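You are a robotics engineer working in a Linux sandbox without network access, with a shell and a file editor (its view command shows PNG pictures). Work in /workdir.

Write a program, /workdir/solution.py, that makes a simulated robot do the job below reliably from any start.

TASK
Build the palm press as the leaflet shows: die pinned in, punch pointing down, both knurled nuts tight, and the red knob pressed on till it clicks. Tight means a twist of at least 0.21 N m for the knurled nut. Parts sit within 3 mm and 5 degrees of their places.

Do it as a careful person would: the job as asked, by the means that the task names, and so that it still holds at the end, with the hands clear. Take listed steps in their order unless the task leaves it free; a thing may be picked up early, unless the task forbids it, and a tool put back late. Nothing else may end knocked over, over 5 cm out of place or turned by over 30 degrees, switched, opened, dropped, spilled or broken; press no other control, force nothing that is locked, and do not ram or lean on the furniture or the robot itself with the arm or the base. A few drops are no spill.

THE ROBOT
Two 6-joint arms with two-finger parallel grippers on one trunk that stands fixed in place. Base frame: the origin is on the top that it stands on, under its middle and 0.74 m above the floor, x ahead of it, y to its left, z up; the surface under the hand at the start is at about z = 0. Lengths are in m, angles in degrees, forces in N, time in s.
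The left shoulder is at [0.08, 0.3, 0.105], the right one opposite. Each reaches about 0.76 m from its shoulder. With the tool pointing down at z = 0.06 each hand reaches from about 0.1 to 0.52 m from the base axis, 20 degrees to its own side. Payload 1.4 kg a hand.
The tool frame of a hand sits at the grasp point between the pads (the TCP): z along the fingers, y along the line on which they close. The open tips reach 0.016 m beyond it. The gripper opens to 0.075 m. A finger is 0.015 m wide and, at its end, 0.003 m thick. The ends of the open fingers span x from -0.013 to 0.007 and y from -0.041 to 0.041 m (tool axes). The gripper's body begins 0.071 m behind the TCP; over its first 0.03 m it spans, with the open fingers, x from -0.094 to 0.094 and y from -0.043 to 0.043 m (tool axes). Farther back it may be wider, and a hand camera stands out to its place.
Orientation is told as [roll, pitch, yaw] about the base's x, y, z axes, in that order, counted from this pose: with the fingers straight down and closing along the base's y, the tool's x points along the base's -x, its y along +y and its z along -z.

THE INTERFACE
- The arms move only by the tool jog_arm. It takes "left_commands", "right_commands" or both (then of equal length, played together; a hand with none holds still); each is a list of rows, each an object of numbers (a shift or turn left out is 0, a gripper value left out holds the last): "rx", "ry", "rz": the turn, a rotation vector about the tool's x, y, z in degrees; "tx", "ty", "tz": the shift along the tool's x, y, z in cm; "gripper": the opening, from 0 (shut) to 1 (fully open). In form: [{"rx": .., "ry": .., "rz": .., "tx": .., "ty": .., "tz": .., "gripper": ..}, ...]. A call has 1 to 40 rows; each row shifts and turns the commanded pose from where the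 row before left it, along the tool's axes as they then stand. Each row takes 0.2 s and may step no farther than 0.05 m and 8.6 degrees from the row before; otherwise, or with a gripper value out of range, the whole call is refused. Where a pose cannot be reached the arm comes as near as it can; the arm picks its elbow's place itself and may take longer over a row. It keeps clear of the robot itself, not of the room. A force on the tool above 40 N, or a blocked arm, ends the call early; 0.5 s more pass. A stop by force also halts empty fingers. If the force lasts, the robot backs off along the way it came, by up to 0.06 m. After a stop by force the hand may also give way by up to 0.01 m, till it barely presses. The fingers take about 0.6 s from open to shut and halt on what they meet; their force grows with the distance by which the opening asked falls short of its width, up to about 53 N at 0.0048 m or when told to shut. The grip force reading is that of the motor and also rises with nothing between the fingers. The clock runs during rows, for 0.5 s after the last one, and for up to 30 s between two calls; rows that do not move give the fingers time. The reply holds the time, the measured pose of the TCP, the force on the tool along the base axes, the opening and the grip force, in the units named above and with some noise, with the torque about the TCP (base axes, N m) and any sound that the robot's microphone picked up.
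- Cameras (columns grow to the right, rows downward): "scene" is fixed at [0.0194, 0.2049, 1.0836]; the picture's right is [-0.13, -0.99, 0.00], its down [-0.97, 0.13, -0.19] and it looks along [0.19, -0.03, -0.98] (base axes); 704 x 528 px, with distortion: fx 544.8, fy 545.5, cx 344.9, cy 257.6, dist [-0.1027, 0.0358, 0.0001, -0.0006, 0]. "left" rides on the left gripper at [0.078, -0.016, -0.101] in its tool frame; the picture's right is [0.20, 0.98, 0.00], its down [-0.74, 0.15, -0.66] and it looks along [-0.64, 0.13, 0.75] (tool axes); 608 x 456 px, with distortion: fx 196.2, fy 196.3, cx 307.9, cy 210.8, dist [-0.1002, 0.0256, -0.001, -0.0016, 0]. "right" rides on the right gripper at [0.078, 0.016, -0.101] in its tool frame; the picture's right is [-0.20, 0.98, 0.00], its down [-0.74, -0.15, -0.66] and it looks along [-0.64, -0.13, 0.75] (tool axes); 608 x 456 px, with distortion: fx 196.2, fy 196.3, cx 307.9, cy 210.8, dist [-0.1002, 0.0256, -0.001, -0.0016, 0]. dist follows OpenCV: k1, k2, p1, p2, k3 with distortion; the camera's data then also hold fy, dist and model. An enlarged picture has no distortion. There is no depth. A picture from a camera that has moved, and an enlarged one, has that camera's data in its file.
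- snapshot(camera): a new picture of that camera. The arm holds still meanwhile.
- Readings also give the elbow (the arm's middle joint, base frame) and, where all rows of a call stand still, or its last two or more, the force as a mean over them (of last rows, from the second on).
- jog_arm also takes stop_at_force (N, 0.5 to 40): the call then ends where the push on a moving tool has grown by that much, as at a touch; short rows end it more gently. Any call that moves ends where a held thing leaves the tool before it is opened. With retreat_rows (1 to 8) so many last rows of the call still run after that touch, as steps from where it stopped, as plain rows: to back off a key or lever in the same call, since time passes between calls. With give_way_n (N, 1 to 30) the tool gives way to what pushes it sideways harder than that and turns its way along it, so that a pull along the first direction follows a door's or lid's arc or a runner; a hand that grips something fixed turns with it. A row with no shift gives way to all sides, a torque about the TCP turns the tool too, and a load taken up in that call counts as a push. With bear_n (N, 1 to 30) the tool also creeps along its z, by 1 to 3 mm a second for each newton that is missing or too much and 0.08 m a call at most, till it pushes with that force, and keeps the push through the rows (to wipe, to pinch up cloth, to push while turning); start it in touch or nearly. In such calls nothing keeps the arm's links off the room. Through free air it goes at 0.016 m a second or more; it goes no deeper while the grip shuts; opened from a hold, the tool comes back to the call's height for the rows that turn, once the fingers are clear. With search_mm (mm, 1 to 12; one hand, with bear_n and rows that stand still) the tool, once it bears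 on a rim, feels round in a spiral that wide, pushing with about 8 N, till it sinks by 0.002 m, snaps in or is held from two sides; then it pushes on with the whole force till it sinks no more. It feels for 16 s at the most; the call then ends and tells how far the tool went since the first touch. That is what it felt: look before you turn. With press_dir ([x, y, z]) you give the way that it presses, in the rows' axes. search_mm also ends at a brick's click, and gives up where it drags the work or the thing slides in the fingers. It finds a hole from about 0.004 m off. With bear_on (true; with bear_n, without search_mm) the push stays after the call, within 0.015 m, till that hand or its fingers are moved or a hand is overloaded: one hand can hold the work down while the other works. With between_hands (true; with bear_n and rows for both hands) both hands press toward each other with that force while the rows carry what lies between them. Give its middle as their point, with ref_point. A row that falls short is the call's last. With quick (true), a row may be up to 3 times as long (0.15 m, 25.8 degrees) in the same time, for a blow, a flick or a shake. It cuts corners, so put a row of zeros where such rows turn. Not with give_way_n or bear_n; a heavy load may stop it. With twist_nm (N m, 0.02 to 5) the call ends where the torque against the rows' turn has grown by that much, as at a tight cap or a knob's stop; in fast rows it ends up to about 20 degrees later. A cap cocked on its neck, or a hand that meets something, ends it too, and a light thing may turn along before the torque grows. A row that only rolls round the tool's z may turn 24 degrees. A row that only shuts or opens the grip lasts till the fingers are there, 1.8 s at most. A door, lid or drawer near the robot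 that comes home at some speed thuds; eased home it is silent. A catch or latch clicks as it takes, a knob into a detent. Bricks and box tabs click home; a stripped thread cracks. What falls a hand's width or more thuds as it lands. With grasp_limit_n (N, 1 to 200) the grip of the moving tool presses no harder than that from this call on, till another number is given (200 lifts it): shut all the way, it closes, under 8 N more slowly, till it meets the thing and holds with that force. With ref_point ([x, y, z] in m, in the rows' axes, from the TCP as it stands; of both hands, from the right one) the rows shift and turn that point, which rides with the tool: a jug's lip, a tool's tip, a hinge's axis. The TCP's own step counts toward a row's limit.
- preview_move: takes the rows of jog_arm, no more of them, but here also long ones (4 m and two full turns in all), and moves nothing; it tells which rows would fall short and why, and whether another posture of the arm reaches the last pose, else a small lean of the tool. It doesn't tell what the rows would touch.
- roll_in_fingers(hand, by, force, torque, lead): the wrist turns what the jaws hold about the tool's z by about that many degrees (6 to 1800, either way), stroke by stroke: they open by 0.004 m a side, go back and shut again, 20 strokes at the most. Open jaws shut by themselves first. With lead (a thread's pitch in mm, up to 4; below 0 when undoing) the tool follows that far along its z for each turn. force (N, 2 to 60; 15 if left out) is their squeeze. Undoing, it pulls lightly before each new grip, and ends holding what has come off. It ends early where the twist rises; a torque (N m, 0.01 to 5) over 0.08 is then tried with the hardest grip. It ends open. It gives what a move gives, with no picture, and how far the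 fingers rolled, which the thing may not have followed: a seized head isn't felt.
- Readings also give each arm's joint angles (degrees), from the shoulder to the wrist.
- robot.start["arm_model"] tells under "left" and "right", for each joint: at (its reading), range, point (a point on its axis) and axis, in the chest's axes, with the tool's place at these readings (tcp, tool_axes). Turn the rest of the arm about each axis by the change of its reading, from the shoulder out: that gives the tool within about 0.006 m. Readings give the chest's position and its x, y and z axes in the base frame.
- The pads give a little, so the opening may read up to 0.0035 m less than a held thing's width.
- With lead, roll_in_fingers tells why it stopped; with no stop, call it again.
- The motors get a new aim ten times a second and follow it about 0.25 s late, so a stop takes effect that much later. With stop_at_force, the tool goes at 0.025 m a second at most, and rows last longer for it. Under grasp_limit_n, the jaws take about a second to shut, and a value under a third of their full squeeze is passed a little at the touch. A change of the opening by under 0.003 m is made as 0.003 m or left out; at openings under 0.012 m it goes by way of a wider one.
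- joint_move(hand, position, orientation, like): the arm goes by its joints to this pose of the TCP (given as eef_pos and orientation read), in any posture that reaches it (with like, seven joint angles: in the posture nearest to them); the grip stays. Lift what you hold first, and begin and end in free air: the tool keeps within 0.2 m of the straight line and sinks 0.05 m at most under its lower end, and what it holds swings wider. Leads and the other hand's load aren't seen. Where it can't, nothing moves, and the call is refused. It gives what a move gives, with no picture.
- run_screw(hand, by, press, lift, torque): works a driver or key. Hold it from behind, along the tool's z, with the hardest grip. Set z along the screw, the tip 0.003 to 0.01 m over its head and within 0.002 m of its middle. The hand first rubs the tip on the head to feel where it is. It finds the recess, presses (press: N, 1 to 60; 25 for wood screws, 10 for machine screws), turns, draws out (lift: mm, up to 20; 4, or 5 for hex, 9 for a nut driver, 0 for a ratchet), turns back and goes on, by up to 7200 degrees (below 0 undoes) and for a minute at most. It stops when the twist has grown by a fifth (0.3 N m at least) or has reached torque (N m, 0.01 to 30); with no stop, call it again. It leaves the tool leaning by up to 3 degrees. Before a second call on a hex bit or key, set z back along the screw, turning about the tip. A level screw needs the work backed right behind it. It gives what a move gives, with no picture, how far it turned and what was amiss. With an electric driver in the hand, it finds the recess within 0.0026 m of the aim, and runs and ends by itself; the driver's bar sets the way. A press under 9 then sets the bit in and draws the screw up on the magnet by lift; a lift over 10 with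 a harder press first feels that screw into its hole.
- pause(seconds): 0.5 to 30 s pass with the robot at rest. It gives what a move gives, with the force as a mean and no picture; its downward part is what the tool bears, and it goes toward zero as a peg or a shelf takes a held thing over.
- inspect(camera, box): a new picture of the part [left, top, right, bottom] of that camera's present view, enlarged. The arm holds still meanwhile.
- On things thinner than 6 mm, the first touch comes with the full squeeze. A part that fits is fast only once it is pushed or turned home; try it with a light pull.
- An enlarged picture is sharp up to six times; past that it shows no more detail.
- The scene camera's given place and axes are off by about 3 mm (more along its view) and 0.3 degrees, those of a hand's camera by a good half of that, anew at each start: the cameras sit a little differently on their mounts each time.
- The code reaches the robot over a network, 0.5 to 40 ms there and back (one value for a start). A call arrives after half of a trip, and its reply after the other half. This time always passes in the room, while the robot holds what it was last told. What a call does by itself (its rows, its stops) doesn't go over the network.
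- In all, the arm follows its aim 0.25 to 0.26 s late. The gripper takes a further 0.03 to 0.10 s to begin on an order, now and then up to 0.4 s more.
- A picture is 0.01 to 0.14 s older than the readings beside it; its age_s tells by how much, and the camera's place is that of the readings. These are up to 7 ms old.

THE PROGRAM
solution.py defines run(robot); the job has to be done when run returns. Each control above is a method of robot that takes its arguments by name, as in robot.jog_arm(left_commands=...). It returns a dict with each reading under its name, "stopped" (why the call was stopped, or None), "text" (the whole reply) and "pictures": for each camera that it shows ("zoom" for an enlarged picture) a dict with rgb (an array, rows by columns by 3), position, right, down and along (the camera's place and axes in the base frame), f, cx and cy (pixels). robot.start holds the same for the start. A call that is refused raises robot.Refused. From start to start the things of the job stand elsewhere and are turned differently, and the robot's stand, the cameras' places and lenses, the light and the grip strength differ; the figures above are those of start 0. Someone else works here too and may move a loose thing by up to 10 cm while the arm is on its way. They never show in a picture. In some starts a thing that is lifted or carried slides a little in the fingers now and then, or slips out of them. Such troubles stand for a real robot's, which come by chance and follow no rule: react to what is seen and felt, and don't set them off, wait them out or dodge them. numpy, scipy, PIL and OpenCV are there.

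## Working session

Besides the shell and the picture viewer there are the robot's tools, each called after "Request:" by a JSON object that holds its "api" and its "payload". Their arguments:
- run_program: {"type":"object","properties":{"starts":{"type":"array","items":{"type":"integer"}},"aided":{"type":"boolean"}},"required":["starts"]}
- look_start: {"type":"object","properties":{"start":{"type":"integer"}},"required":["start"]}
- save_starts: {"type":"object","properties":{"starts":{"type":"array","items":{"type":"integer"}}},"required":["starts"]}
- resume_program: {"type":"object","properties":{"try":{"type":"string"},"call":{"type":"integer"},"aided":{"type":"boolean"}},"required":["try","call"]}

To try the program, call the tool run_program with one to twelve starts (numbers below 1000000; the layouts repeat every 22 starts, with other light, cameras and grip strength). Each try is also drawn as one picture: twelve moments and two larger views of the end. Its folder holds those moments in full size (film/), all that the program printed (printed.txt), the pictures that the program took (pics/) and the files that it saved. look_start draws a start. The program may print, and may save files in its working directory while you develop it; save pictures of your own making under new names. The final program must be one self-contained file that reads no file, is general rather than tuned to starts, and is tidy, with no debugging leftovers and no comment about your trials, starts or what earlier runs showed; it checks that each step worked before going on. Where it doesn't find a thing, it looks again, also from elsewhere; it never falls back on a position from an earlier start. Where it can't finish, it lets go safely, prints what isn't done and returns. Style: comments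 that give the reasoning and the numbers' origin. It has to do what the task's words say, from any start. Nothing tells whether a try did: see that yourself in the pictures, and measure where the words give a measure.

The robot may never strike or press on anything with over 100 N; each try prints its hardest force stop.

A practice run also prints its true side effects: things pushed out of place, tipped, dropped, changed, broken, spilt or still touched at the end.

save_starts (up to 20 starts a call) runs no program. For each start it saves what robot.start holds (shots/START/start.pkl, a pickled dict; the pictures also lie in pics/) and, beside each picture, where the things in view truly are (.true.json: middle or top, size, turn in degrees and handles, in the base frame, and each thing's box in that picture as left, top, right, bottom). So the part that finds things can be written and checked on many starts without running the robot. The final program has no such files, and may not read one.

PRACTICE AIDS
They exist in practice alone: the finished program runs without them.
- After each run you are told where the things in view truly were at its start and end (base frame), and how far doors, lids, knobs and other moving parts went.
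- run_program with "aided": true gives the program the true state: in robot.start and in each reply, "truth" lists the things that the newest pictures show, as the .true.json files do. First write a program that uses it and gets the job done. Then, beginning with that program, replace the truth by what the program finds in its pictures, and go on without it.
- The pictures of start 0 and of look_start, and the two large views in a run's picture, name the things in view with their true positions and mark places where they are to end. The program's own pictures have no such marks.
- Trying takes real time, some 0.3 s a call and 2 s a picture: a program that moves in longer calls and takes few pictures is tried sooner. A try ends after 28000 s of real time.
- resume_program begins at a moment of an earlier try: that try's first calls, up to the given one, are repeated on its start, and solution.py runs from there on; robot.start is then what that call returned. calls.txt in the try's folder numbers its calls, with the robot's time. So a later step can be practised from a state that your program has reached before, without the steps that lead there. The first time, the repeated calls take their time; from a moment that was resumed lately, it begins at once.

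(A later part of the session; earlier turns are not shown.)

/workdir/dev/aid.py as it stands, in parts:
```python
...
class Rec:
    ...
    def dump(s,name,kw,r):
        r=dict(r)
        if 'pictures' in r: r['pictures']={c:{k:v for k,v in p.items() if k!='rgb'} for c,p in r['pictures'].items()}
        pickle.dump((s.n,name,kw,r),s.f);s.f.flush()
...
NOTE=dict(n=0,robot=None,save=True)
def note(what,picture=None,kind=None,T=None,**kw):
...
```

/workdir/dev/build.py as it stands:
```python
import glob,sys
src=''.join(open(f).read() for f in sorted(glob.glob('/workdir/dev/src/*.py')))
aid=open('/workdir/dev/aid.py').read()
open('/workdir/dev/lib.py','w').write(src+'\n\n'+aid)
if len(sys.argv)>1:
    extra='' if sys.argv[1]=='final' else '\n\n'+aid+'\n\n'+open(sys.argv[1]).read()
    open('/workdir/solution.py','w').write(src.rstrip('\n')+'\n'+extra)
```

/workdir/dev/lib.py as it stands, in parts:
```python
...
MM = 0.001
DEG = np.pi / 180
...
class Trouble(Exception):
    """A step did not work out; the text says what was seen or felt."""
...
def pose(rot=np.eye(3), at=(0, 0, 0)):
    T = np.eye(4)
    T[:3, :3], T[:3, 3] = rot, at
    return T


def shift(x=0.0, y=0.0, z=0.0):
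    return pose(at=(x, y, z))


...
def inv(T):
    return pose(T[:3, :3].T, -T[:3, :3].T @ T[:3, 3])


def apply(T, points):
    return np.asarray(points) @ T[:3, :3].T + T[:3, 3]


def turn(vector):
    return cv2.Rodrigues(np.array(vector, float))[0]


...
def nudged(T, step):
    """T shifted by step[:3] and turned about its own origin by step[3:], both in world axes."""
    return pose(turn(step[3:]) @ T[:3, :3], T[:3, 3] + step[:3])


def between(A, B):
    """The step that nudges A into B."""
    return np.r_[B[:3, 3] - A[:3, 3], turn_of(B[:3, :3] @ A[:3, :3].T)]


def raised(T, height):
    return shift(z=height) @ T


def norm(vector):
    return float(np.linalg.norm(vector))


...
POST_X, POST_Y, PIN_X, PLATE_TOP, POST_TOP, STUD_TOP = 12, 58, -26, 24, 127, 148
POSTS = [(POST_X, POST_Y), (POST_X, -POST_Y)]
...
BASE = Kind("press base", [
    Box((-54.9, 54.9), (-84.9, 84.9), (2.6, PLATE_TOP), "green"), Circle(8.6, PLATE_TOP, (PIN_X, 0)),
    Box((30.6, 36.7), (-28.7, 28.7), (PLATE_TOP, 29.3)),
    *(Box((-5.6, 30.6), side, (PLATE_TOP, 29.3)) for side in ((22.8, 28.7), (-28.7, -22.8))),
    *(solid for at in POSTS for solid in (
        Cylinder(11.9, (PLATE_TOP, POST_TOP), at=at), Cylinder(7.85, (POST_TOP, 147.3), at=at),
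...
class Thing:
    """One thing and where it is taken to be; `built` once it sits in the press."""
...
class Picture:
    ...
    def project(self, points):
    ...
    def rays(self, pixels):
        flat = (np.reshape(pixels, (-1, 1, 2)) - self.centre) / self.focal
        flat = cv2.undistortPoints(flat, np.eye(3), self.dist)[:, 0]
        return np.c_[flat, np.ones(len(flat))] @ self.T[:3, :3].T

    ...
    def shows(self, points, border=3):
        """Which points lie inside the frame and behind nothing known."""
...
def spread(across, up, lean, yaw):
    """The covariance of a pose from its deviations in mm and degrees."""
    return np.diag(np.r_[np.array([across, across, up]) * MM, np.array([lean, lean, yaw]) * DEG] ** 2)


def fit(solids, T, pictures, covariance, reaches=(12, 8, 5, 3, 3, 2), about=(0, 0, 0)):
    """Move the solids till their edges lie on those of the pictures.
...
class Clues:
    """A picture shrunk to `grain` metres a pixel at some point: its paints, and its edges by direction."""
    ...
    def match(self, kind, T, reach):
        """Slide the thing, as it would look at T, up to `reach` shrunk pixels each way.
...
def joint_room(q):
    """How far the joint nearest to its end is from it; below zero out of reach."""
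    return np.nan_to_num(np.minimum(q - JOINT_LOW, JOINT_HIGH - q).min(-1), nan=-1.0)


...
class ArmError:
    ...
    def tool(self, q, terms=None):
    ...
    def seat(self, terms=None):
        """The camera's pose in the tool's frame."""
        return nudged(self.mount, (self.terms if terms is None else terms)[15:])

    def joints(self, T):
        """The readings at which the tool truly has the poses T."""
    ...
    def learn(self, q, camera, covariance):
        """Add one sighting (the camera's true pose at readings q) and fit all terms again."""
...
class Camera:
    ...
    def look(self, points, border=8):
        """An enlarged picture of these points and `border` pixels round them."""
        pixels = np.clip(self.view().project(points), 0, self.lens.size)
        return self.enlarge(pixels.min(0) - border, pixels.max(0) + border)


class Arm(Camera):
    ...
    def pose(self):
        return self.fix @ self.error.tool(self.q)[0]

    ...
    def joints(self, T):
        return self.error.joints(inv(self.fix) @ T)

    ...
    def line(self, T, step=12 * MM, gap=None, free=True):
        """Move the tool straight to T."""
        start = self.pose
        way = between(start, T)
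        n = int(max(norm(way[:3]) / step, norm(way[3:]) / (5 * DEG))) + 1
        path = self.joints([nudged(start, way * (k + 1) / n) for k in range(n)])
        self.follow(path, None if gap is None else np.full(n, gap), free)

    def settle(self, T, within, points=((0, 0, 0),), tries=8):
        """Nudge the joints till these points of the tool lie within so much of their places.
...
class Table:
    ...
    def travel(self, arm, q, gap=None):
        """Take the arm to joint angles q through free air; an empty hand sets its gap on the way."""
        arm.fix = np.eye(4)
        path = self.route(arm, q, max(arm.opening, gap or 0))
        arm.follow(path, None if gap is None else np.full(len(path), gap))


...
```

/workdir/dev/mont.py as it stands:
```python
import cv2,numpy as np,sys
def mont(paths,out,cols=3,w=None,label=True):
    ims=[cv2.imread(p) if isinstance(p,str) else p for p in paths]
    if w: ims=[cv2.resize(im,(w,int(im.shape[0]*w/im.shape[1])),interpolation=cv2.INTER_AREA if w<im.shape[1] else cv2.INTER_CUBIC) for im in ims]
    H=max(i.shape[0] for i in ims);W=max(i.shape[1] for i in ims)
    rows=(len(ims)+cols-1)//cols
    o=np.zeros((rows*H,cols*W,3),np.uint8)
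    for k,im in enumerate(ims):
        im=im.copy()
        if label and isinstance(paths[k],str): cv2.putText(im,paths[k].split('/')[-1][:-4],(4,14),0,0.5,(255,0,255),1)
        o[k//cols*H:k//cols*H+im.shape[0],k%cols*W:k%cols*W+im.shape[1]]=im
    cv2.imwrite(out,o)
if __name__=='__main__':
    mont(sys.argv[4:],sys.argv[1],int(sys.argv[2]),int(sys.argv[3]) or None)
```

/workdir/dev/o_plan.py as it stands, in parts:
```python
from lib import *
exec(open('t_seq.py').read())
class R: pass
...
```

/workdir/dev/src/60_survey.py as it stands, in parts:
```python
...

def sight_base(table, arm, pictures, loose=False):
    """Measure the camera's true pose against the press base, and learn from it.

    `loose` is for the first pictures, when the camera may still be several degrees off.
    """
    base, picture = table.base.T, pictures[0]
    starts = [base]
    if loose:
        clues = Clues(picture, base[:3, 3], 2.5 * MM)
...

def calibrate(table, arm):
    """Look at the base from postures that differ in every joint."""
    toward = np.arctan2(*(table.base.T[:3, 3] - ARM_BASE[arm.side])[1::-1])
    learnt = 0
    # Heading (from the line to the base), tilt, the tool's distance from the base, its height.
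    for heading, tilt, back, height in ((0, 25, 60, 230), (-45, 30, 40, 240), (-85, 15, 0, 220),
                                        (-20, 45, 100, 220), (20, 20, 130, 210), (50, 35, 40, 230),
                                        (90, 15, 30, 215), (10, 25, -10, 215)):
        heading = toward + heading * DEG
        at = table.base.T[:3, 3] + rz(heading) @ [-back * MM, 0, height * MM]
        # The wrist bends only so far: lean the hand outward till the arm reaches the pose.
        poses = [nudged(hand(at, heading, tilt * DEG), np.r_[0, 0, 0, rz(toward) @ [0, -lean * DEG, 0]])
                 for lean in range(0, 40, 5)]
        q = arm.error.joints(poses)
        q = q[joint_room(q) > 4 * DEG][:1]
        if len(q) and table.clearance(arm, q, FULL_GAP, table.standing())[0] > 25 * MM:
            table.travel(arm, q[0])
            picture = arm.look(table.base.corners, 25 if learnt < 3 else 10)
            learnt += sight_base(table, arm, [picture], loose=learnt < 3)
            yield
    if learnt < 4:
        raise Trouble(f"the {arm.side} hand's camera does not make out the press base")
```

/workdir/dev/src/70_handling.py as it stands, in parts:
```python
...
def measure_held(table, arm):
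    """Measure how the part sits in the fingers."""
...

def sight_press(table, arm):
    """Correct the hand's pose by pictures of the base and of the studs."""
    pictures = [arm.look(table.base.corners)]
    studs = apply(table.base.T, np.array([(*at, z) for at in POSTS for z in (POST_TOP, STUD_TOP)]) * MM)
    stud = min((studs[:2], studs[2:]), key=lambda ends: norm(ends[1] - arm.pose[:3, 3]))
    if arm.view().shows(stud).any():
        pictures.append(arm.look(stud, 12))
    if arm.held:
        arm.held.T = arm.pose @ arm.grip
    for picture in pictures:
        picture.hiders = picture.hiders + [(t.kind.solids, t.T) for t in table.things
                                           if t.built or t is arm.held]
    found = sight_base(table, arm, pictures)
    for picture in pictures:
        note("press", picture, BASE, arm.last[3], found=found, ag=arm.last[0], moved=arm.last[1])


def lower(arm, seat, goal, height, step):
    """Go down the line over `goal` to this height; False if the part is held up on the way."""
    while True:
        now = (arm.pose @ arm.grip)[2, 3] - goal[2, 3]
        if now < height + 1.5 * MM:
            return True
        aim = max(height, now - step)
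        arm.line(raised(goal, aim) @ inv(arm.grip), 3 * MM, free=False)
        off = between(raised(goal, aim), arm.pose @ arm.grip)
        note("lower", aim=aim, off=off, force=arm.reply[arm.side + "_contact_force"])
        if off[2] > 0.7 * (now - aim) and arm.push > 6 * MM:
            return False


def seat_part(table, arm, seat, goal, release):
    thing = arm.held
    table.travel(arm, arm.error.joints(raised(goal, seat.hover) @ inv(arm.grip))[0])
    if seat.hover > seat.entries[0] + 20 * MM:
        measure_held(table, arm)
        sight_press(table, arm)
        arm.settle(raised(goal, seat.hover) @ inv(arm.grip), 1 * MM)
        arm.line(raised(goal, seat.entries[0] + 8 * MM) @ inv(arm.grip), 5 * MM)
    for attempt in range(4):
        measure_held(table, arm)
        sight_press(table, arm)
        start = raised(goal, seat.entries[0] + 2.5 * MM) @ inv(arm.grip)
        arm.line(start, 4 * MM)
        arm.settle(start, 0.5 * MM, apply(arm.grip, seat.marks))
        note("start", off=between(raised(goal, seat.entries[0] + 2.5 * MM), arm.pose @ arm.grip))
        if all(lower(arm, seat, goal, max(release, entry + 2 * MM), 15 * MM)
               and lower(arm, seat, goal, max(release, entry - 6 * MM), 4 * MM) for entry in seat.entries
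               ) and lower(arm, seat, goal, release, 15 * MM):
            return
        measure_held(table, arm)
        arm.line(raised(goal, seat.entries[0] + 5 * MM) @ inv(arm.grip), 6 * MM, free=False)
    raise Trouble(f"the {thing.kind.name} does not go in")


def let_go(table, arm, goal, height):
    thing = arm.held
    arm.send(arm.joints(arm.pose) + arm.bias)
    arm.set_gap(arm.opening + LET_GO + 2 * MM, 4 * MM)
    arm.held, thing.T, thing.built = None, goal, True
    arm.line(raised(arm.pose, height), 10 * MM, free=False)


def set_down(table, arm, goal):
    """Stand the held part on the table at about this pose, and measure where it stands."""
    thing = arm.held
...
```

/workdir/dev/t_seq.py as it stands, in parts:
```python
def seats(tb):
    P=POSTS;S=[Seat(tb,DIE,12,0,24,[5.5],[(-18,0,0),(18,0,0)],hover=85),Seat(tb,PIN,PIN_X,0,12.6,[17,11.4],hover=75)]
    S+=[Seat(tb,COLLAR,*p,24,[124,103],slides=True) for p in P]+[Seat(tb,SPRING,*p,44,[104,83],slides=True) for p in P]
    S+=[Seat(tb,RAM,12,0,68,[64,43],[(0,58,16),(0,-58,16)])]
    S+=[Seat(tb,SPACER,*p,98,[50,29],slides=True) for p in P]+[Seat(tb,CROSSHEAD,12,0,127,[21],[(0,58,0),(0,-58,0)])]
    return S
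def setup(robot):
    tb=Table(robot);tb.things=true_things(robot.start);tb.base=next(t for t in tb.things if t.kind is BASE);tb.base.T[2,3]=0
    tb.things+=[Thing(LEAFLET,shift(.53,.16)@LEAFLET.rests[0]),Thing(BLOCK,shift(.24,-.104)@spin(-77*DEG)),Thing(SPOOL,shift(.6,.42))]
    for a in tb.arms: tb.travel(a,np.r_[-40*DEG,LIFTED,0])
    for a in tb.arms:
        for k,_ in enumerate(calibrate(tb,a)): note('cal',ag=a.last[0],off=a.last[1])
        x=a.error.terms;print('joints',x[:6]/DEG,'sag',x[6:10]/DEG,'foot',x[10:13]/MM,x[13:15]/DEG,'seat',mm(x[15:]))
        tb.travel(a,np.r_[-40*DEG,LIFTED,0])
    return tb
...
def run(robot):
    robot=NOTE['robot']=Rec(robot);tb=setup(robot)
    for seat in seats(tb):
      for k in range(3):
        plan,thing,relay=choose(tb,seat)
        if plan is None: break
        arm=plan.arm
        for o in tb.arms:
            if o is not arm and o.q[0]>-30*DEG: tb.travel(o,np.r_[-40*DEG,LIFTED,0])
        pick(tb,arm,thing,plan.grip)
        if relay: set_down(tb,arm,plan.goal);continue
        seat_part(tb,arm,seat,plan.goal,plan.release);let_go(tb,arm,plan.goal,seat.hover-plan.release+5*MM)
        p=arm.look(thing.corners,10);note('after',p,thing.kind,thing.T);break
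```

View /workdir/view/a.png

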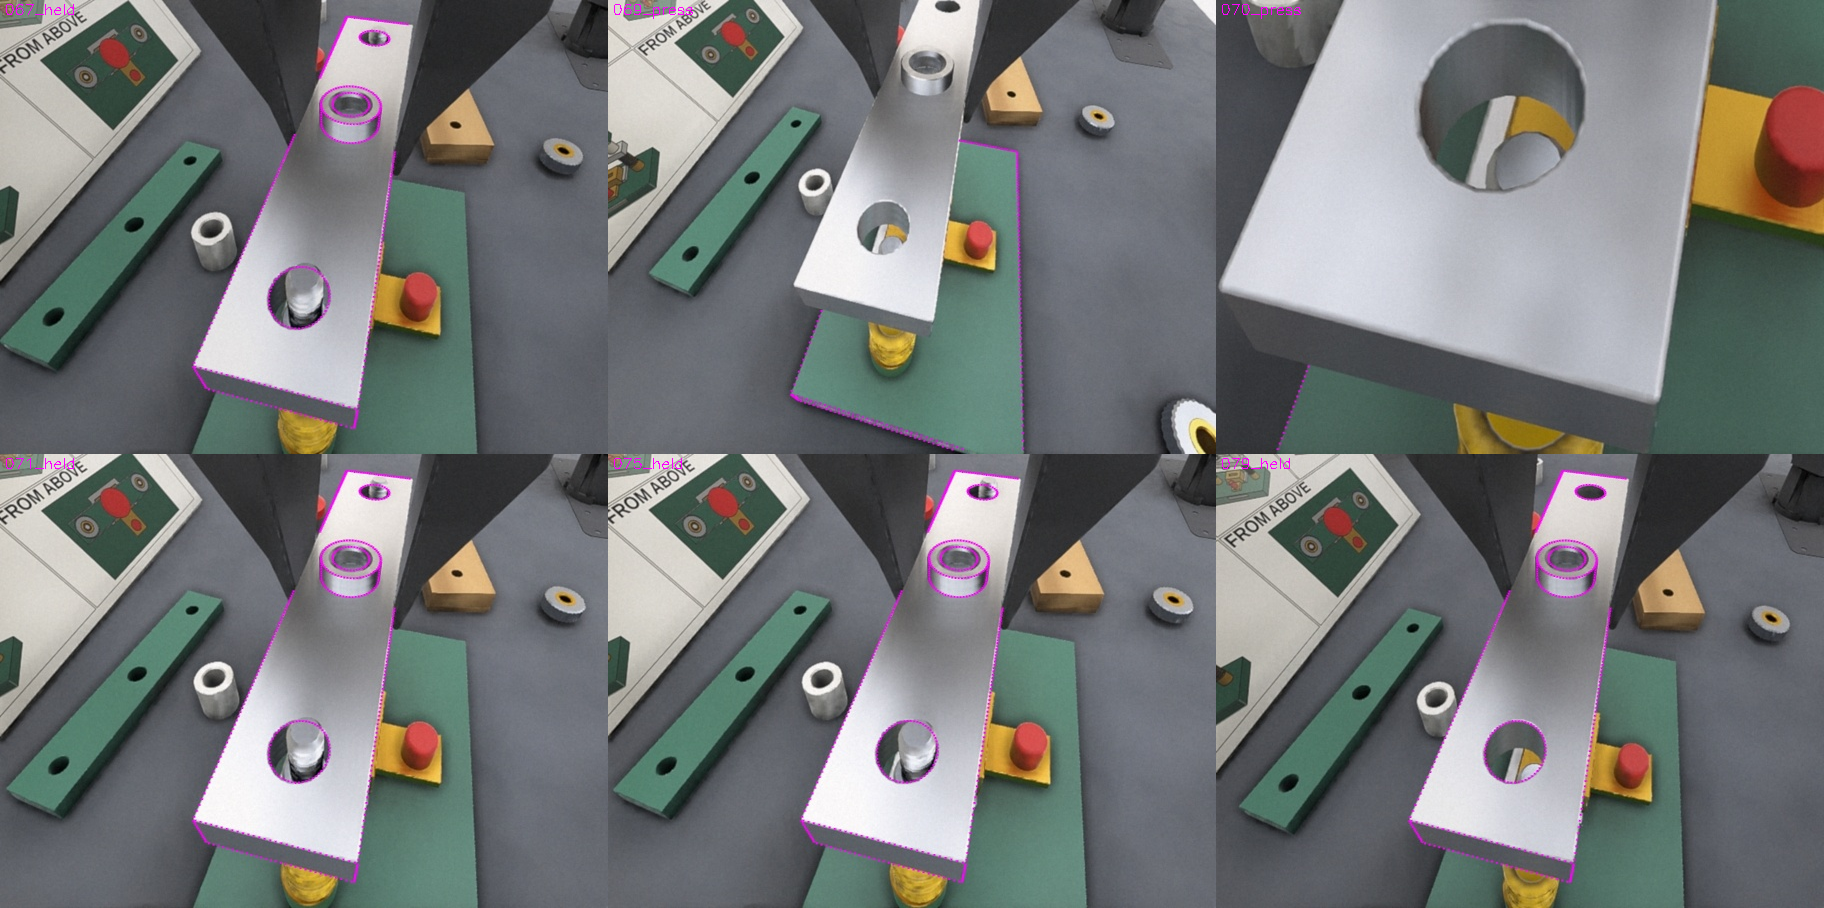

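```bash
cd /workdir/dev; python3 - <<'E'
import re
p='src/60_survey.py';s=open(p).read()
a=s.index('def sight_base');b=s.index('def calibrate')
s=s[:a]+'''def locate_camera(table, pictures, starts, covariance, reaches):
    """Fit the base from each start; returns the camera's true pose, the agreement and the covariance."""
    picture = pictures[0]
    seen, agreement, covariance = max(
        (fit(BASE.solids, start, pictures, covariance, reaches, apply(inv(start), picture.eye))
         for start in starts), key=lambda result: result[1])
    camera = table.base.T @ inv(seen) @ picture.T
    for each in pictures: note("base", each, BASE, seen, ag=agreement, moved=between(picture.T, camera))
    return camera, agreement, covariance


def learn_from_base(table, arm, loose):
    """One sighting for the arm's error model; `loose` while the camera may be several degrees off."""
    picture = arm.look(table.base.corners, 25 if loose else 10)
    base = table.base.T
    starts = [base]
    if loose:
        clues = Clues(picture, base[:3, 3], 2.5 * MM)
        for _ in range(2):
            middle = picture.project(base[:3, 3])
            old, new = picture.rays([middle, middle + clues.match(BASE, base, 20)[1]])
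            swing = turn(np.cross(old, new) / norm(old) / norm(new))
            base = pose(swing, picture.eye - swing @ picture.eye) @ base
        starts = [nudged(base, np.r_[0, 0, 0, new / norm(new) * roll * DEG]) for roll in (0, -4, 4)]
    camera, agreement, covariance = locate_camera(
        table, [picture], starts, spread(20, 20, 5, 5) if loose else spread(5, 5, 1.5, 1.5),
        (20, 14, 10, 8, 5, 4, 3, 2) if loose else (10, 6, 4, 3, 2))
    if agreement > 0.55:
        arm.error.learn(arm.q, camera, covariance)
    return agreement > 0.55


'''+s[b:]
s=s.replace('''            picture = arm.look(table.base.corners, 25 if learnt < 3 else 10)
            learnt += sight_base(table, arm, [picture], loose=learnt < 3)
            yield
''','''            learnt += learn_from_base(table, arm, loose=learnt < 3)
''')
open(p,'w').write(s)

p='src/70_handling.py';s=open(p).read()
a=s.index('def sight_press');b=s.index('def lower')
s=s[:a]+'''def stud_points(table):
    """For each stud, points on its tip and its foot."""
    return [apply(table.base.T, np.array([(x + dx, y + dy, z) for z in (POST_TOP + 8, STUD_TOP)
                                          for dx, dy in ((4, 0), (-4, 0), (0, 4), (0, -4))]) * MM)
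            for x, y in POSTS]


def with_press(table, arm, picture):
    """Tell the picture about the parts that are built in or held."""
    if arm.held:
        arm.held.T = arm.pose @ arm.grip
    picture.hiders = picture.hiders + [(t.kind.solids, t.T) for t in table.things
                                       if t.built or t is arm.held]
    return picture


def sight_press(table, arm, doubt):
    """Correct the hand's pose, which may be `doubt` mm off, by pictures of the base and the studs."""
    view = with_press(table, arm, arm.view())
    studs = [points for points in stud_points(table) if view.shows(points).mean() > 0.3]
    pictures = [arm.look(table.base.corners)] + [arm.look(points, 12) for points in studs]
    camera, agreement, _ = locate_camera(
        table, [with_press(table, arm, picture) for picture in pictures], [table.base.T],
        spread(doubt, doubt, doubt / 4, doubt / 4), (16, 10, 6, 4, 3, 2))
    if agreement < 0.4:
        raise Trouble("the press is not where it was seen")
    arm.fix = camera @ inv(arm.error.tool(arm.q)[0] @ arm.error.seat())


def beside(table, arm, tool):
    """A pose near `tool` from which the held part does not cover the studs."""
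    def studs_in_view(T):
        view = arm.view()
        view.T, view.hiders = T @ arm.error.seat(), [(arm.held.kind.solids, T @ arm.grip)]
        return view.shows(np.vstack(stud_points(table))).mean()

    options = [tool @ shift(y=y * MM) for y in (0, 25, -25, 35, -35)]
    options = [T for T in options if joint_room(arm.joints(T))[0] > DEG] or [tool]
    return max(options, key=lambda T: studs_in_view(T) - 8 * norm(T[:3, 3] - tool[:3, 3]))


'''+s[b:]
a=s.index('def seat_part');b=s.index('def let_go')
s=s[:a]+'''def seat_part(table, arm, seat, goal, release):
    thing = arm.held

    def tool_at(height):
        return raised(goal, height) @ inv(arm.grip)

    table.travel(arm, arm.error.joints(beside(table, arm, tool_at(seat.hover)))[0])
    measure_held(table, arm)
    sight_press(table, arm, 2)
    arm.line(tool_at(seat.hover), 6 * MM)
    if seat.hover > seat.entries[0] + 20 * MM:
        arm.settle(tool_at(seat.hover), 1 * MM)
    for entry in seat.entries:
        if entry < release:
            break
        if not lower(arm, seat, goal, entry + 4 * MM, 15 * MM):
            raise Trouble(f"the {thing.kind.name} is held up")
        for attempt in range(4):
            if attempt or entry == seat.entries[0] or not seat.slides:
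                measure_held(table, arm)
                sight_press(table, arm, 0.6)
                arm.line(tool_at(entry + 2.5 * MM), 4 * MM)
                arm.settle(tool_at(entry + 2.5 * MM), 0.5 * MM, apply(arm.grip, seat.marks))
                note("start", off=between(raised(goal, entry + 2.5 * MM), arm.pose @ arm.grip))
            if lower(arm, seat, goal, max(release, entry - 6 * MM), 4 * MM):
                break
            arm.line(tool_at(entry + 4 * MM), 4 * MM, free=False)
        else:
            raise Trouble(f"the {thing.kind.name} does not go in")
    if not lower(arm, seat, goal, release, 15 * MM):
        note("short", by=(arm.pose @ arm.grip)[2, 3] - goal[2, 3])


'''+s[b:]
open(p,'w').write(s)

p='aid.py';s=open(p).read()
s+='''
class _P(pickle.Pickler):
    def persistent_id(s,o):
        if o is NOTE['robot']: return 'robot'
        if isinstance(o,Kind) or (isinstance(o,type) and o.__name__ in globals() and globals()[o.__name__] is o and o.__module__==Thing.__module__):
            for k,v in globals().items():
                if v is o: return k
class _U(pickle.Unpickler):
    def persistent_load(s,k): return NOTE['robot'] if k=='robot' else globals()[k]
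def save_state(*x):
    n=NOTE['robot'].n;os.makedirs('st',exist_ok=True)
    for a in x[0].arms+[x[0].scene]: a.lens.hiders=[];a.lens.smooth=None;a.lens.rgb=a.lens.rgb[:1]
    for a in x[0].arms: a.reply={k:v for k,v in a.reply.items() if k!='pictures'}
    _P(open('st/%d.pkl'%n,'wb')).dump(x);print('state',n)
def load_state(run,n):
    NOTE['robot'].n=n
    return _U(open('/workdir/runs/%s/st/%d.pkl'%(run,n),'rb')).load()
'''
open(p,'w').write(s)
p='t_seq.py';s=open(p).read()
s=s.replace("        for k,_ in enumerate(calibrate(tb,a)): note('cal',ag=a.last[0],off=a.last[1])\n","        calibrate(tb,a)\n")
s=s.replace("    for seat in seats(tb):\n","    for i,seat in enumerate(seats(tb)):\n      save_state(tb,i)\n")
s+="    save_state(tb,99)\n"
open(p,'w').write(s)
E
python3 build.py t_seq.py; python3 -c "import lib"
```

```text
(no output)
```

Request:
{"api": "run_program", "payload": {"starts": [0], "aided": true}}

```text
start 0: the program crashed; ended at 255 s after 176 calls; force stops 0; side effects: pp pin is still touched; picture: runs/015_start0/film.png
truly, at the start (base frame, m): brass die middle [0.212, 0.49, 0.01], turned 134.0 degrees; red die pin middle [0.373, -0.069, 0.018], turned -87.0 degrees; ram plate middle [0.198, 0.298, 0.019], turned 155.0 degrees; green crosshead middle [0.432, 0.061, 0.006], turned -96.0 degrees; push rod middle [0.246, -0.13, 0.049], turned -77.0 degrees; brass collar middle [0.164, 0.068, 0.01], turned 163.0 degrees; yellow press spring middle [0.494, 0.399, 0.02], turned -162.0 degrees; white spacer middle [0.402, -0.275, 0.014], turned -38.0 degrees; brass collar middle [0.374, 0.182, 0.01], turned -120.0 degrees; yellow press spring middle [0.261, 0.212, 0.02], turned -46.0 degrees; white spacer middle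 [0.377, 0.061, 0.014], turned 76.0 degrees; red palm knob middle [0.383, -0.146, 0.015], turned 59.0 degrees; knurled nut middle [0.141, 0.139, 0.009], turned 172.0 degrees; knurled nut middle [0.149, -0.073, 0.009], turned 158.0 degrees; wooden rest middle [0.405, 0.29, 0.012], turned -90.0 degrees; press base middle [0.285, 0.08, 0.074], turned -90.0 degrees
truly, at the end (base frame, m): brass die middle [0.278, 0.081, 0.034], turned -92.0 degrees; red die pin middle [0.255, 0.082, 0.045], turned -105.0 degrees; ram plate middle [0.198, 0.298, 0.019], turned 155.0 degrees; green crosshead middle [0.432, 0.061, 0.006], turned -96.0 degrees; push rod middle [0.246, -0.13, 0.049], turned -77.0 degrees; brass collar middle [0.164, 0.068, 0.01], turned 163.0 degrees; yellow press spring middle [0.494, 0.399, 0.02], turned -162.0 degrees; white spacer middle [0.402, -0.275, 0.014], turned -38.0 degrees; brass collar middle [0.374, 0.182, 0.01], turned -120.0 degrees; yellow press spring middle [0.261, 0.212, 0.02], turned -46.0 degrees; white spacer middle [0.377, 0.061, 0.014], turned 76.0 degrees; red palm knob middle [0.383, -0.146, 0.015], turned 59.0 degrees; knurled nut middle [0.141, 0.139, 0.009], turned 172.0 degrees; knurled nut middle [0.149, -0.073, 0.009], turned 158.0 degrees; press base middle [0.285, 0.08, 0.074], turned -90.0 degrees; pin block middle [0.24, -0.104, 0.011], turned -77.0 degrees
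[-0.37  0.36  0.13  0.48  0.29  0.  ] grip=[ 0.33  0.57 19.17]
138 base#42 press base ag=0.89 moved=[ 0.3  -0.    0.22 -0.01  0.01 -0.02]
147 start  off=[ 0.26 -0.1   0.42 -0.12 -0.06 -0.09]
148 lower  aim=10.3mm off=[ 0.66 -0.53  0.81  0.09  0.01 -0.03] force=[-0.6, -1.0, 3.1]
149 lower  aim=7.1mm off=[ 0.73 -0.28  2.1   0.01 -0.06 -0.04] force=[0.4, -1.2, 4.5]
150 lower  aim=5.4mm off=[ 1.23 -1.85  3.6  -0.4  -0.34 -0.1 ] force=[0.2, -1.3, 7.9]
152 held#43 die pin ag=0.55 moved=[-0.41 -0.02  0.09 -0.11  0.44  0.  ] grip=[ 0.47  0.38 18.99]
153 base#44 press base ag=0.89 moved=[ 0.13  0.26 -0.16  0.01  0.06  0.08]
155 start  off=[ 0.09  0.18  0.71  0.   -0.08 -0.  ]
156 lower  aim=10.6mm off=[ 0.08 -0.24  0.19 -0.19 -0.02 -0.11] force=[0.2, -0.6, 2.0]
157 lower  aim=6.8mm off=[ 0.17 -0.16  2.3  -0.26 -0.09 -0.01] force=[1.0, 0.2, 4.8]
158 lower  aim=5.4mm off=[ 0.76 -0.96  3.59 -0.41 -0.23 -0.01] force=[-1.8, 0.3, 6.6]
160 held#45 die pin ag=0.60 moved=[ 0.25  0.26 -0.12  0.44 -0.11 -0.  ] grip=[ 0.48  0.63 19.13]
161 base#46 press base ag=0.90 moved=[-0.1  -0.1  -0.11  0.02  0.05  0.02]
164 start  off=[-0.04 -0.19 -0.26 -0.13 -0.1  -0.05]
165 lower  aim=9.6mm off=[-0.55 -0.61  1.49 -0.19 -0.17 -0.15] force=[1.0, -0.1, 1.5]
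166 lower  aim=7.1mm off=[-0.36 -0.25  1.62  0.02  0.04 -0.04] force=[-1.4, 1.7, 2.7]
167 lower  aim=5.4mm off=[-0.01 -0.5   3.24 -0.05 -0.03 -0.05] force=[-0.5, 0.5, 5.4]
169 held#47 die pin ag=0.57 moved=[ 0.02 -0.47  0.03 -0.65 -0.19  0.  ] grip=[ 0.32  0.41 19.19]
170 base#48 press base ag=0.90 moved=[-0.01 -0.14  0.05 -0.01  0.   -0.01]
172 start  off=[-0.18 -0.22  0.06 -0.03  0.08  0.01]
173 lower  aim=10.0mm off=[ 0.11 -0.73  2.09 -0.04 -0.05 -0.14] force=[-0.1, 0.8, 1.9]
174 lower  aim=8.1mm off=[ 0.47 -0.2   0.91 -0.04 -0.05  0.06] force=[-0.2, -1.2, 2.4]
175 lower  aim=5.4mm off=[ 0.52 -1.04  3.35 -0.11 -0.12 -0.04] force=[0.6, -1.8, 6.2]
Traceback (most recent call last):
  File "solution.py", line 1598, in run
    seat_part(tb,arm,seat,plan.goal,plan.release);let_go(tb,arm,plan.goal,seat.hover-plan.release+5*MM)
    ~~~~~~~~~^^^^^^^^^^^^^^^^^^^^^^^^^^^^^^^^^^^^
  File "solution.py", line 1446, in seat_part
    raise Trouble(f"the {thing.kind.name} does not go in")
<run_path>.Trouble: the die pin does not go in
```

```bash
cd /workdir; sed -n '/=====/,$p' runs/015_start0/printed.txt | head -75 | cut -c1-170; grep -A28 "seat die pin" runs/014_start0/printed.txt | tail -16| cut -c1-170; n=runs/015_start0/n; ls $n | tail -22 | tr '\n' ' '
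```

```text
===== relay die left merit 0.96 tilt 10 pick heading 44 seat heading 104 release 0 plan 0.2s [0.21 0.49 0.01] [0.3  0.42]
38 lying#17 die merit=0.92 ag=0.84 moved=[ 1.26  2.05  0.37  1.   -0.35  0.35]
40 lying#18 die merit=0.93 ag=0.80 moved=[ 0.42 -0.55  0.02  0.14  0.05 -0.17]
44 shut  gap=44.0mm force=52.60 aim=[ 0.1   0.29 -0.04 -0.16 -0.01  0.13] pulled=[-0.2  -0.19 -1.31  0.07  0.06 -0.08]
45 held#19 die ag=0.86 moved=[-0.03  0.22  0.65 -0.16 -0.42 -0.1 ] grip=[-13.49   0.1   15.12]
48 held#20 die ag=0.83 moved=[-0.   -0.18  0.13 -0.21  0.42  0.35] grip=[-13.35   0.17  15.  ]
53 lower  aim=3.1mm off=[ 0.02  0.45  0.85  0.16 -0.04 -0.24] force=[0.3, 0.2, -0.6]
54 lower  aim=0.9mm off=[ 0.19 -0.16  1.13  0.05  0.04 -0.02] force=[-0.2, 0.2, 0.2]
55 lower  aim=-1.0mm off=[0.1  0.03 2.8  0.05 0.04 0.08] force=[1.4, 0.7, 4.1]
===== seat die left merit 0.52 tilt 10 pick heading -76 seat heading 0 release 0 plan 0.1s [0.3  0.44 0.01] [0.3  0.08]
60 lying#21 die merit=0.89 ag=0.87 moved=[-0.21 -1.3  -0.54 -0.04 -0.1  -0.63]
62 lying#22 die merit=0.90 ag=0.87 moved=[ 0.66  0.46 -0.19  0.01 -0.1  -0.08]
68 shut  gap=44.0mm force=52.50 aim=[ 0.12  0.06 -0.74  0.07  0.08 -0.13] pulled=[-0.59  0.29  0.34 -0.04  0.19 -0.03]
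69 held#23 die ag=0.87 moved=[-0.44  0.11  0.85 -0.1   0.13  0.14] grip=[14.15 -0.   11.11]
72 held#24 die ag=0.72 moved=[ 0.53  0.07 -1.25  0.17 -0.96  0.12] grip=[14.04 -0.   12.66]
75 base#25 press base ag=0.74 moved=[ 1.54  0.29 -0.64 -0.02  0.02  0.1 ]
75 base#26 press base ag=0.74 moved=[ 1.54  0.29 -0.64 -0.02  0.02  0.1 ]
75 base#27 press base ag=0.74 moved=[ 1.54  0.29 -0.64 -0.02  0.02  0.1 ]
77 lower  aim=74.5mm off=[-0.3   0.29 -0.39  0.08  0.39 -0.08] force=[0.4, -1.4, -0.9]
78 lower  aim=59.1mm off=[-0.99  0.69 -3.1   0.18  0.28 -0.17] force=[2.2, -2.5, -1.6]
79 lower  aim=41.0mm off=[-0.85  0.23  0.09  0.19  0.27  0.03] force=[0.0, 0.0, -1.7]
80 lower  aim=26.1mm off=[-0.35  0.69 -1.83  0.08  0.08 -0.09] force=[0.3, -0.7, -0.9]
81 lower  aim=9.5mm off=[-0.76  0.38 -1.14  0.18 -0.02 -0.28] force=[0.3, 0.2, 0.0]
82 held#28 die ag=0.79 moved=[-0.08  0.11  0.02  0.13 -0.93  0.04] grip=[14.32  0.07 12.86]
85 base#29 press base ag=0.65 moved=[-0.1  -0.06  0.24  0.01  0.05  0.01]
85 base#30 press base ag=0.65 moved=[-0.1  -0.06  0.24  0.01  0.05  0.01]
85 base#31 press base ag=0.65 moved=[-0.1  -0.06  0.24  0.01  0.05  0.01]
94 start  off=[-0.24  0.41 -0.77  0.14  0.12  0.09]
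95 lower  aim=3.2mm off=[-0.7   1.23 -0.45  0.34  0.31  0.13] force=[-1.1, -0.3, -1.7]
96 lower  aim=0.00 off=[-0.64  0.11 -0.17  0.04  0.23 -0.22] force=[1.8, -3.0, 1.4]
100 after#32 die
state 100
===== seat die pin left merit 0.61 tilt 30 pick heading -27 seat heading -45 release 0 plan 2.1s [ 0.37 -0.07  0.02] [0.26 0.08]
102 lying#33 die pin merit=0.85 ag=0.68 moved=[-1.07 -0.87 -1.3  -0.18 -0.34 -0.01]
104 lying#34 die pin merit=0.83 ag=0.57 moved=[ 0.06 -0.5  -0.03 -0.27 -0.57 -0.05]
108 shut  gap=14.6mm force=48.70 aim=[ 0.68  0.24 -0.43  0.15 -0.17 -0.09] pulled=[-0.38 -0.08 -2.43 -0.2  -0.   -0.11]
109 held#35 die pin ag=0.58 moved=[ 2.99 -1.07 -0.04 -0.3   0.87 -0.01] grip=[ 0.66  0.35 18.81]
112 held#36 die pin ag=0.71 moved=[ 0.48 -0.22  0.11 -0.52 -0.86  0.  ] grip=[ 0.43  0.46 18.82]
114 base#37 press base ag=0.76 moved=[-0.59 -0.84 -1.04 -0.1  -0.2  -0.19]
114 base#38 press base ag=0.76 moved=[-0.59 -0.84 -1.04 -0.1  -0.2  -0.19]
118 lower  aim=77.5mm off=[-0.47 -0.05 -1.48  0.2   0.09 -0.08] force=[-0.2, 0.1, 2.6]
119 lower  aim=61.0mm off=[ 0.16 -0.02  0.49 -0.02 -0.12  0.01] force=[0.5, -1.3, 2.0]
120 lower  aim=46.5mm off=[-1.06  0.07  0.2  -0.18  0.21 -0.09] force=[-0.7, 0.7, 2.6]
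121 lower  aim=31.7mm off=[-0.67 -1.32  0.58 -0.19  0.07 -0.14] force=[-0.5, 0.6, 2.1]
122 lower  aim=21.0mm off=[-0.97  0.29 -0.21 -0.26 -0.   -0.04] force=[-0.5, -0.7, 0.9]
123 held#39 die pin ag=0.63 moved=[ 0.61 -0.16 -0.4   0.53 -0.2   0.  ] grip=[ 0.1   0.62 19.47]
124 base#40 press base ag=0.90 moved=[ 0.58  0.36  0.5   0.   -0.06  0.09]
133 start  off=[ 0.01 -0.65  0.39 -0.16  0.05 -0.06]
134 lower  aim=15.9mm off=[ 0.22 -0.95  2.59 -0.17 -0.08 -0.11] force=[-0.4, -0.6, 1.7]
135 lower  aim=14.5mm off=[ 0.21 -0.59  0.61 -0.1  -0.01 -0.11] force=[0.1, -0.2, 2.1]
136 lower  aim=11.1mm off=[ 1.92 -2.28  0.88 -0.61 -0.64  0.13] force=[-0.9, 0.5, 2.3]
137 held#41 die pin ag=0.52 moved=[-0.37  0.36  0.13  0.48  0.29  0.  ] grip=[ 0.33  0.57 19.17]
138 base#42 press base ag=0.89 moved=[ 0.3  -0.    0.22 -0.01  0.01 -0.02]
147 start  off=[ 0.26 -0.1   0.42 -0.12 -0.06 -0.09]
148 lower  aim=10.3mm off=[ 0.66 -0.53  0.81  0.09  0.01 -0.03] force=[-0.6, -1.0, 3.1]
149 lower  aim=7.1mm off=[ 0.73 -0.28  2.1   0.01 -0.06 -0.04] force=[0.4, -1.2, 4.5]
150 lower  aim=5.4mm off=[ 1.23 -1.85  3.6  -0.4  -0.34 -0.1 ] force=[0.2, -1.3, 7.9]
152 held#43 die pin ag=0.55 moved=[-0.41 -0.02  0.09 -0.11  0.44  0.  ] grip=[ 0.47  0.38 18.99]
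153 base#44 press base ag=0.89 moved=[ 0.13  0.26 -0.16  0.01  0.06  0.08]
155 start  off=[ 0.09  0.18  0.71  0.   -0.08 -0.  ]
156 lower  aim=10.6mm off=[ 0.08 -0.24  0.19 -0.19 -0.02 -0.11] force=[0.2, -0.6, 2.0]
157 lower  aim=6.8mm off=[ 0.17 -0.16  2.3  -0.26 -0.09 -0.01] force=[1.0, 0.2, 4.8]
158 lower  aim=5.4mm off=[ 0.76 -0.96  3.59 -0.41 -0.23 -0.01] force=[-1.8, 0.3, 6.6]
160 held#45 die pin ag=0.60 moved=[ 0.25  0.26 -0.12  0.44 -0.11 -0.  ] grip=[ 0.48  0.63 19.13]
161 base#46 press base ag=0.90 moved=[-0.1  -0.1  -0.11  0.02  0.05  0.02]
164 start  off=[-0.04 -0.19 -0.26 -0.13 -0.1  -0.05]
165 lower  aim=9.6mm off=[-0.55 -0.61  1.49 -0.19 -0.17 -0.15] force=[1.0, -0.1, 1.5]
166 lower  aim=7.1mm off=[-0.36 -0.25  1.62  0.02  0.04 -0.04] force=[-1.4, 1.7, 2.7]
167 lower  aim=5.4mm off=[-0.01 -0.5   3.24 -0.05 -0.03 -0.05] force=[-0.5, 0.5, 5.4]
169 held#47 die pin ag=0.57 moved=[ 0.02 -0.47  0.03 -0.65 -0.19  0.  ] grip=[ 0.32  0.41 19.19]
170 base#48 press base ag=0.90 moved=[-0.01 -0.14  0.05 -0.01  0.   -0.01]
172 start  off=[-0.18 -0.22  0.06 -0.03  0.08  0.01]
173 lower  aim=10.0mm off=[ 0.11 -0.73  2.09 -0.04 -0.05 -0.14] force=[-0.1, 0.8, 1.9]
174 lower  aim=8.1mm off=[ 0.47 -0.2   0.91 -0.04 -0.05  0.06] force=[-0.2, -1.2, 2.4]
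175 lower  aim=5.4mm off=[ 0.52 -1.04  3.35 -0.11 -0.12 -0.04] force=[0.6, -1.8, 6.2]
111 lower  aim=11.3mm off=[ 0.88 -0.42  1.44 -0.08 -0.17  0.07] force=[-1.1, 1.4, 3.0]
112 lower  aim=11.0mm off=[-0.28 -0.51  0.94 -0.22  0.08 -0.03] force=[-0.1, -0.4, 2.8]
113 lower  aim=7.9mm off=[-0.97 -0.4  -1.1   0.01  0.09 -0.19] force=[0.8, 0.2, 2.3]
114 lower  aim=0.00 off=[-0.15  0.79  0.19  0.27  0.22  0.21] force=[-0.6, -0.1, 2.5]
118 after#24 die pin
===== seat collar left merit 0.82 tilt 20 pick heading -62 seat heading -30 release 41 plan 1.7s [0.16 0.07 0.01] [0.3  0.14]
120 lying#25 collar merit=0.95 ag=0.62 moved=[ 0.22 -1.7  -1.16 -0.56 -0.98 -0.  ]
122 lying#26 collar merit=0.97 ag=0.68 moved=[ 0.05 -0.32 -0.26 -0.23 -0.09 -0.03]
128 shut  gap=20.5mm force=51.30 aim=[ 0.07  0.51 -0.01  0.06 -0.15  0.  ] pulled=[ 0.87 -1.22  0.33 -0.31 -0.05  0.06]
129 held#27 collar ag=0.69 moved=[ 0.97 -0.23  0.74 -0.06 -0.53  0.01] grip=[ 0.69  0.17 10.42]
132 held#28 collar ag=0.65 moved=[ 0.32 -0.14 -0.34 -0.05  0.08 -0.  ] grip=[ 0.47  0.23 10.87]
134 press#29 press base found=True ag=0.79 moved=[-0.39 -0.89  0.01 -0.03  0.04 -0.13]
134 press#30 press base found=True ag=0.79 moved=[-0.39 -0.89  0.01 -0.03  0.04 -0.13]
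142 start  off=[ 0.28 -0.07 -0.36  0.05 -0.17  0.13]
143 lower  aim=122.1mm off=[-0.65  0.81  0.66  0.03  0.19  0.07] force=[2.1, -1.1, 1.9]
144 lower  aim=118.8mm off=[-0.14  0.59 -0.03 -0.07  0.02  0.07] force=[2.3, -2.9, 1.5]
027_base.jpg 028_held.jpg 029_base.jpg 030_base.jpg 031_base.jpg 032_after.jpg 033_lying.jpg 034_lying.jpg 035_held.jpg 036_held.jpg 037_base.jpg 038_base.jpg 039_held.jpg 040_base.jpg 041_held.jpg 042_base.jpg 043_held.jpg 044_base.jpg 045_held.jpg 046_base.jpg 047_held.jpg 048_base.jpg 
```

```bash
cd /workdir; n=runs/015_start0/n; python3 dev/mont.py view/a.png 3 608 $n/025_base.jpg $n/028_held.jpg $n/029_base.jpg $n/032_after.jpg $n/039_held.jpg $n/040_base.jpg $n/041_held.jpg $n/045_held.jpg $n/047_held.jpg
```

```text
(no output)
```

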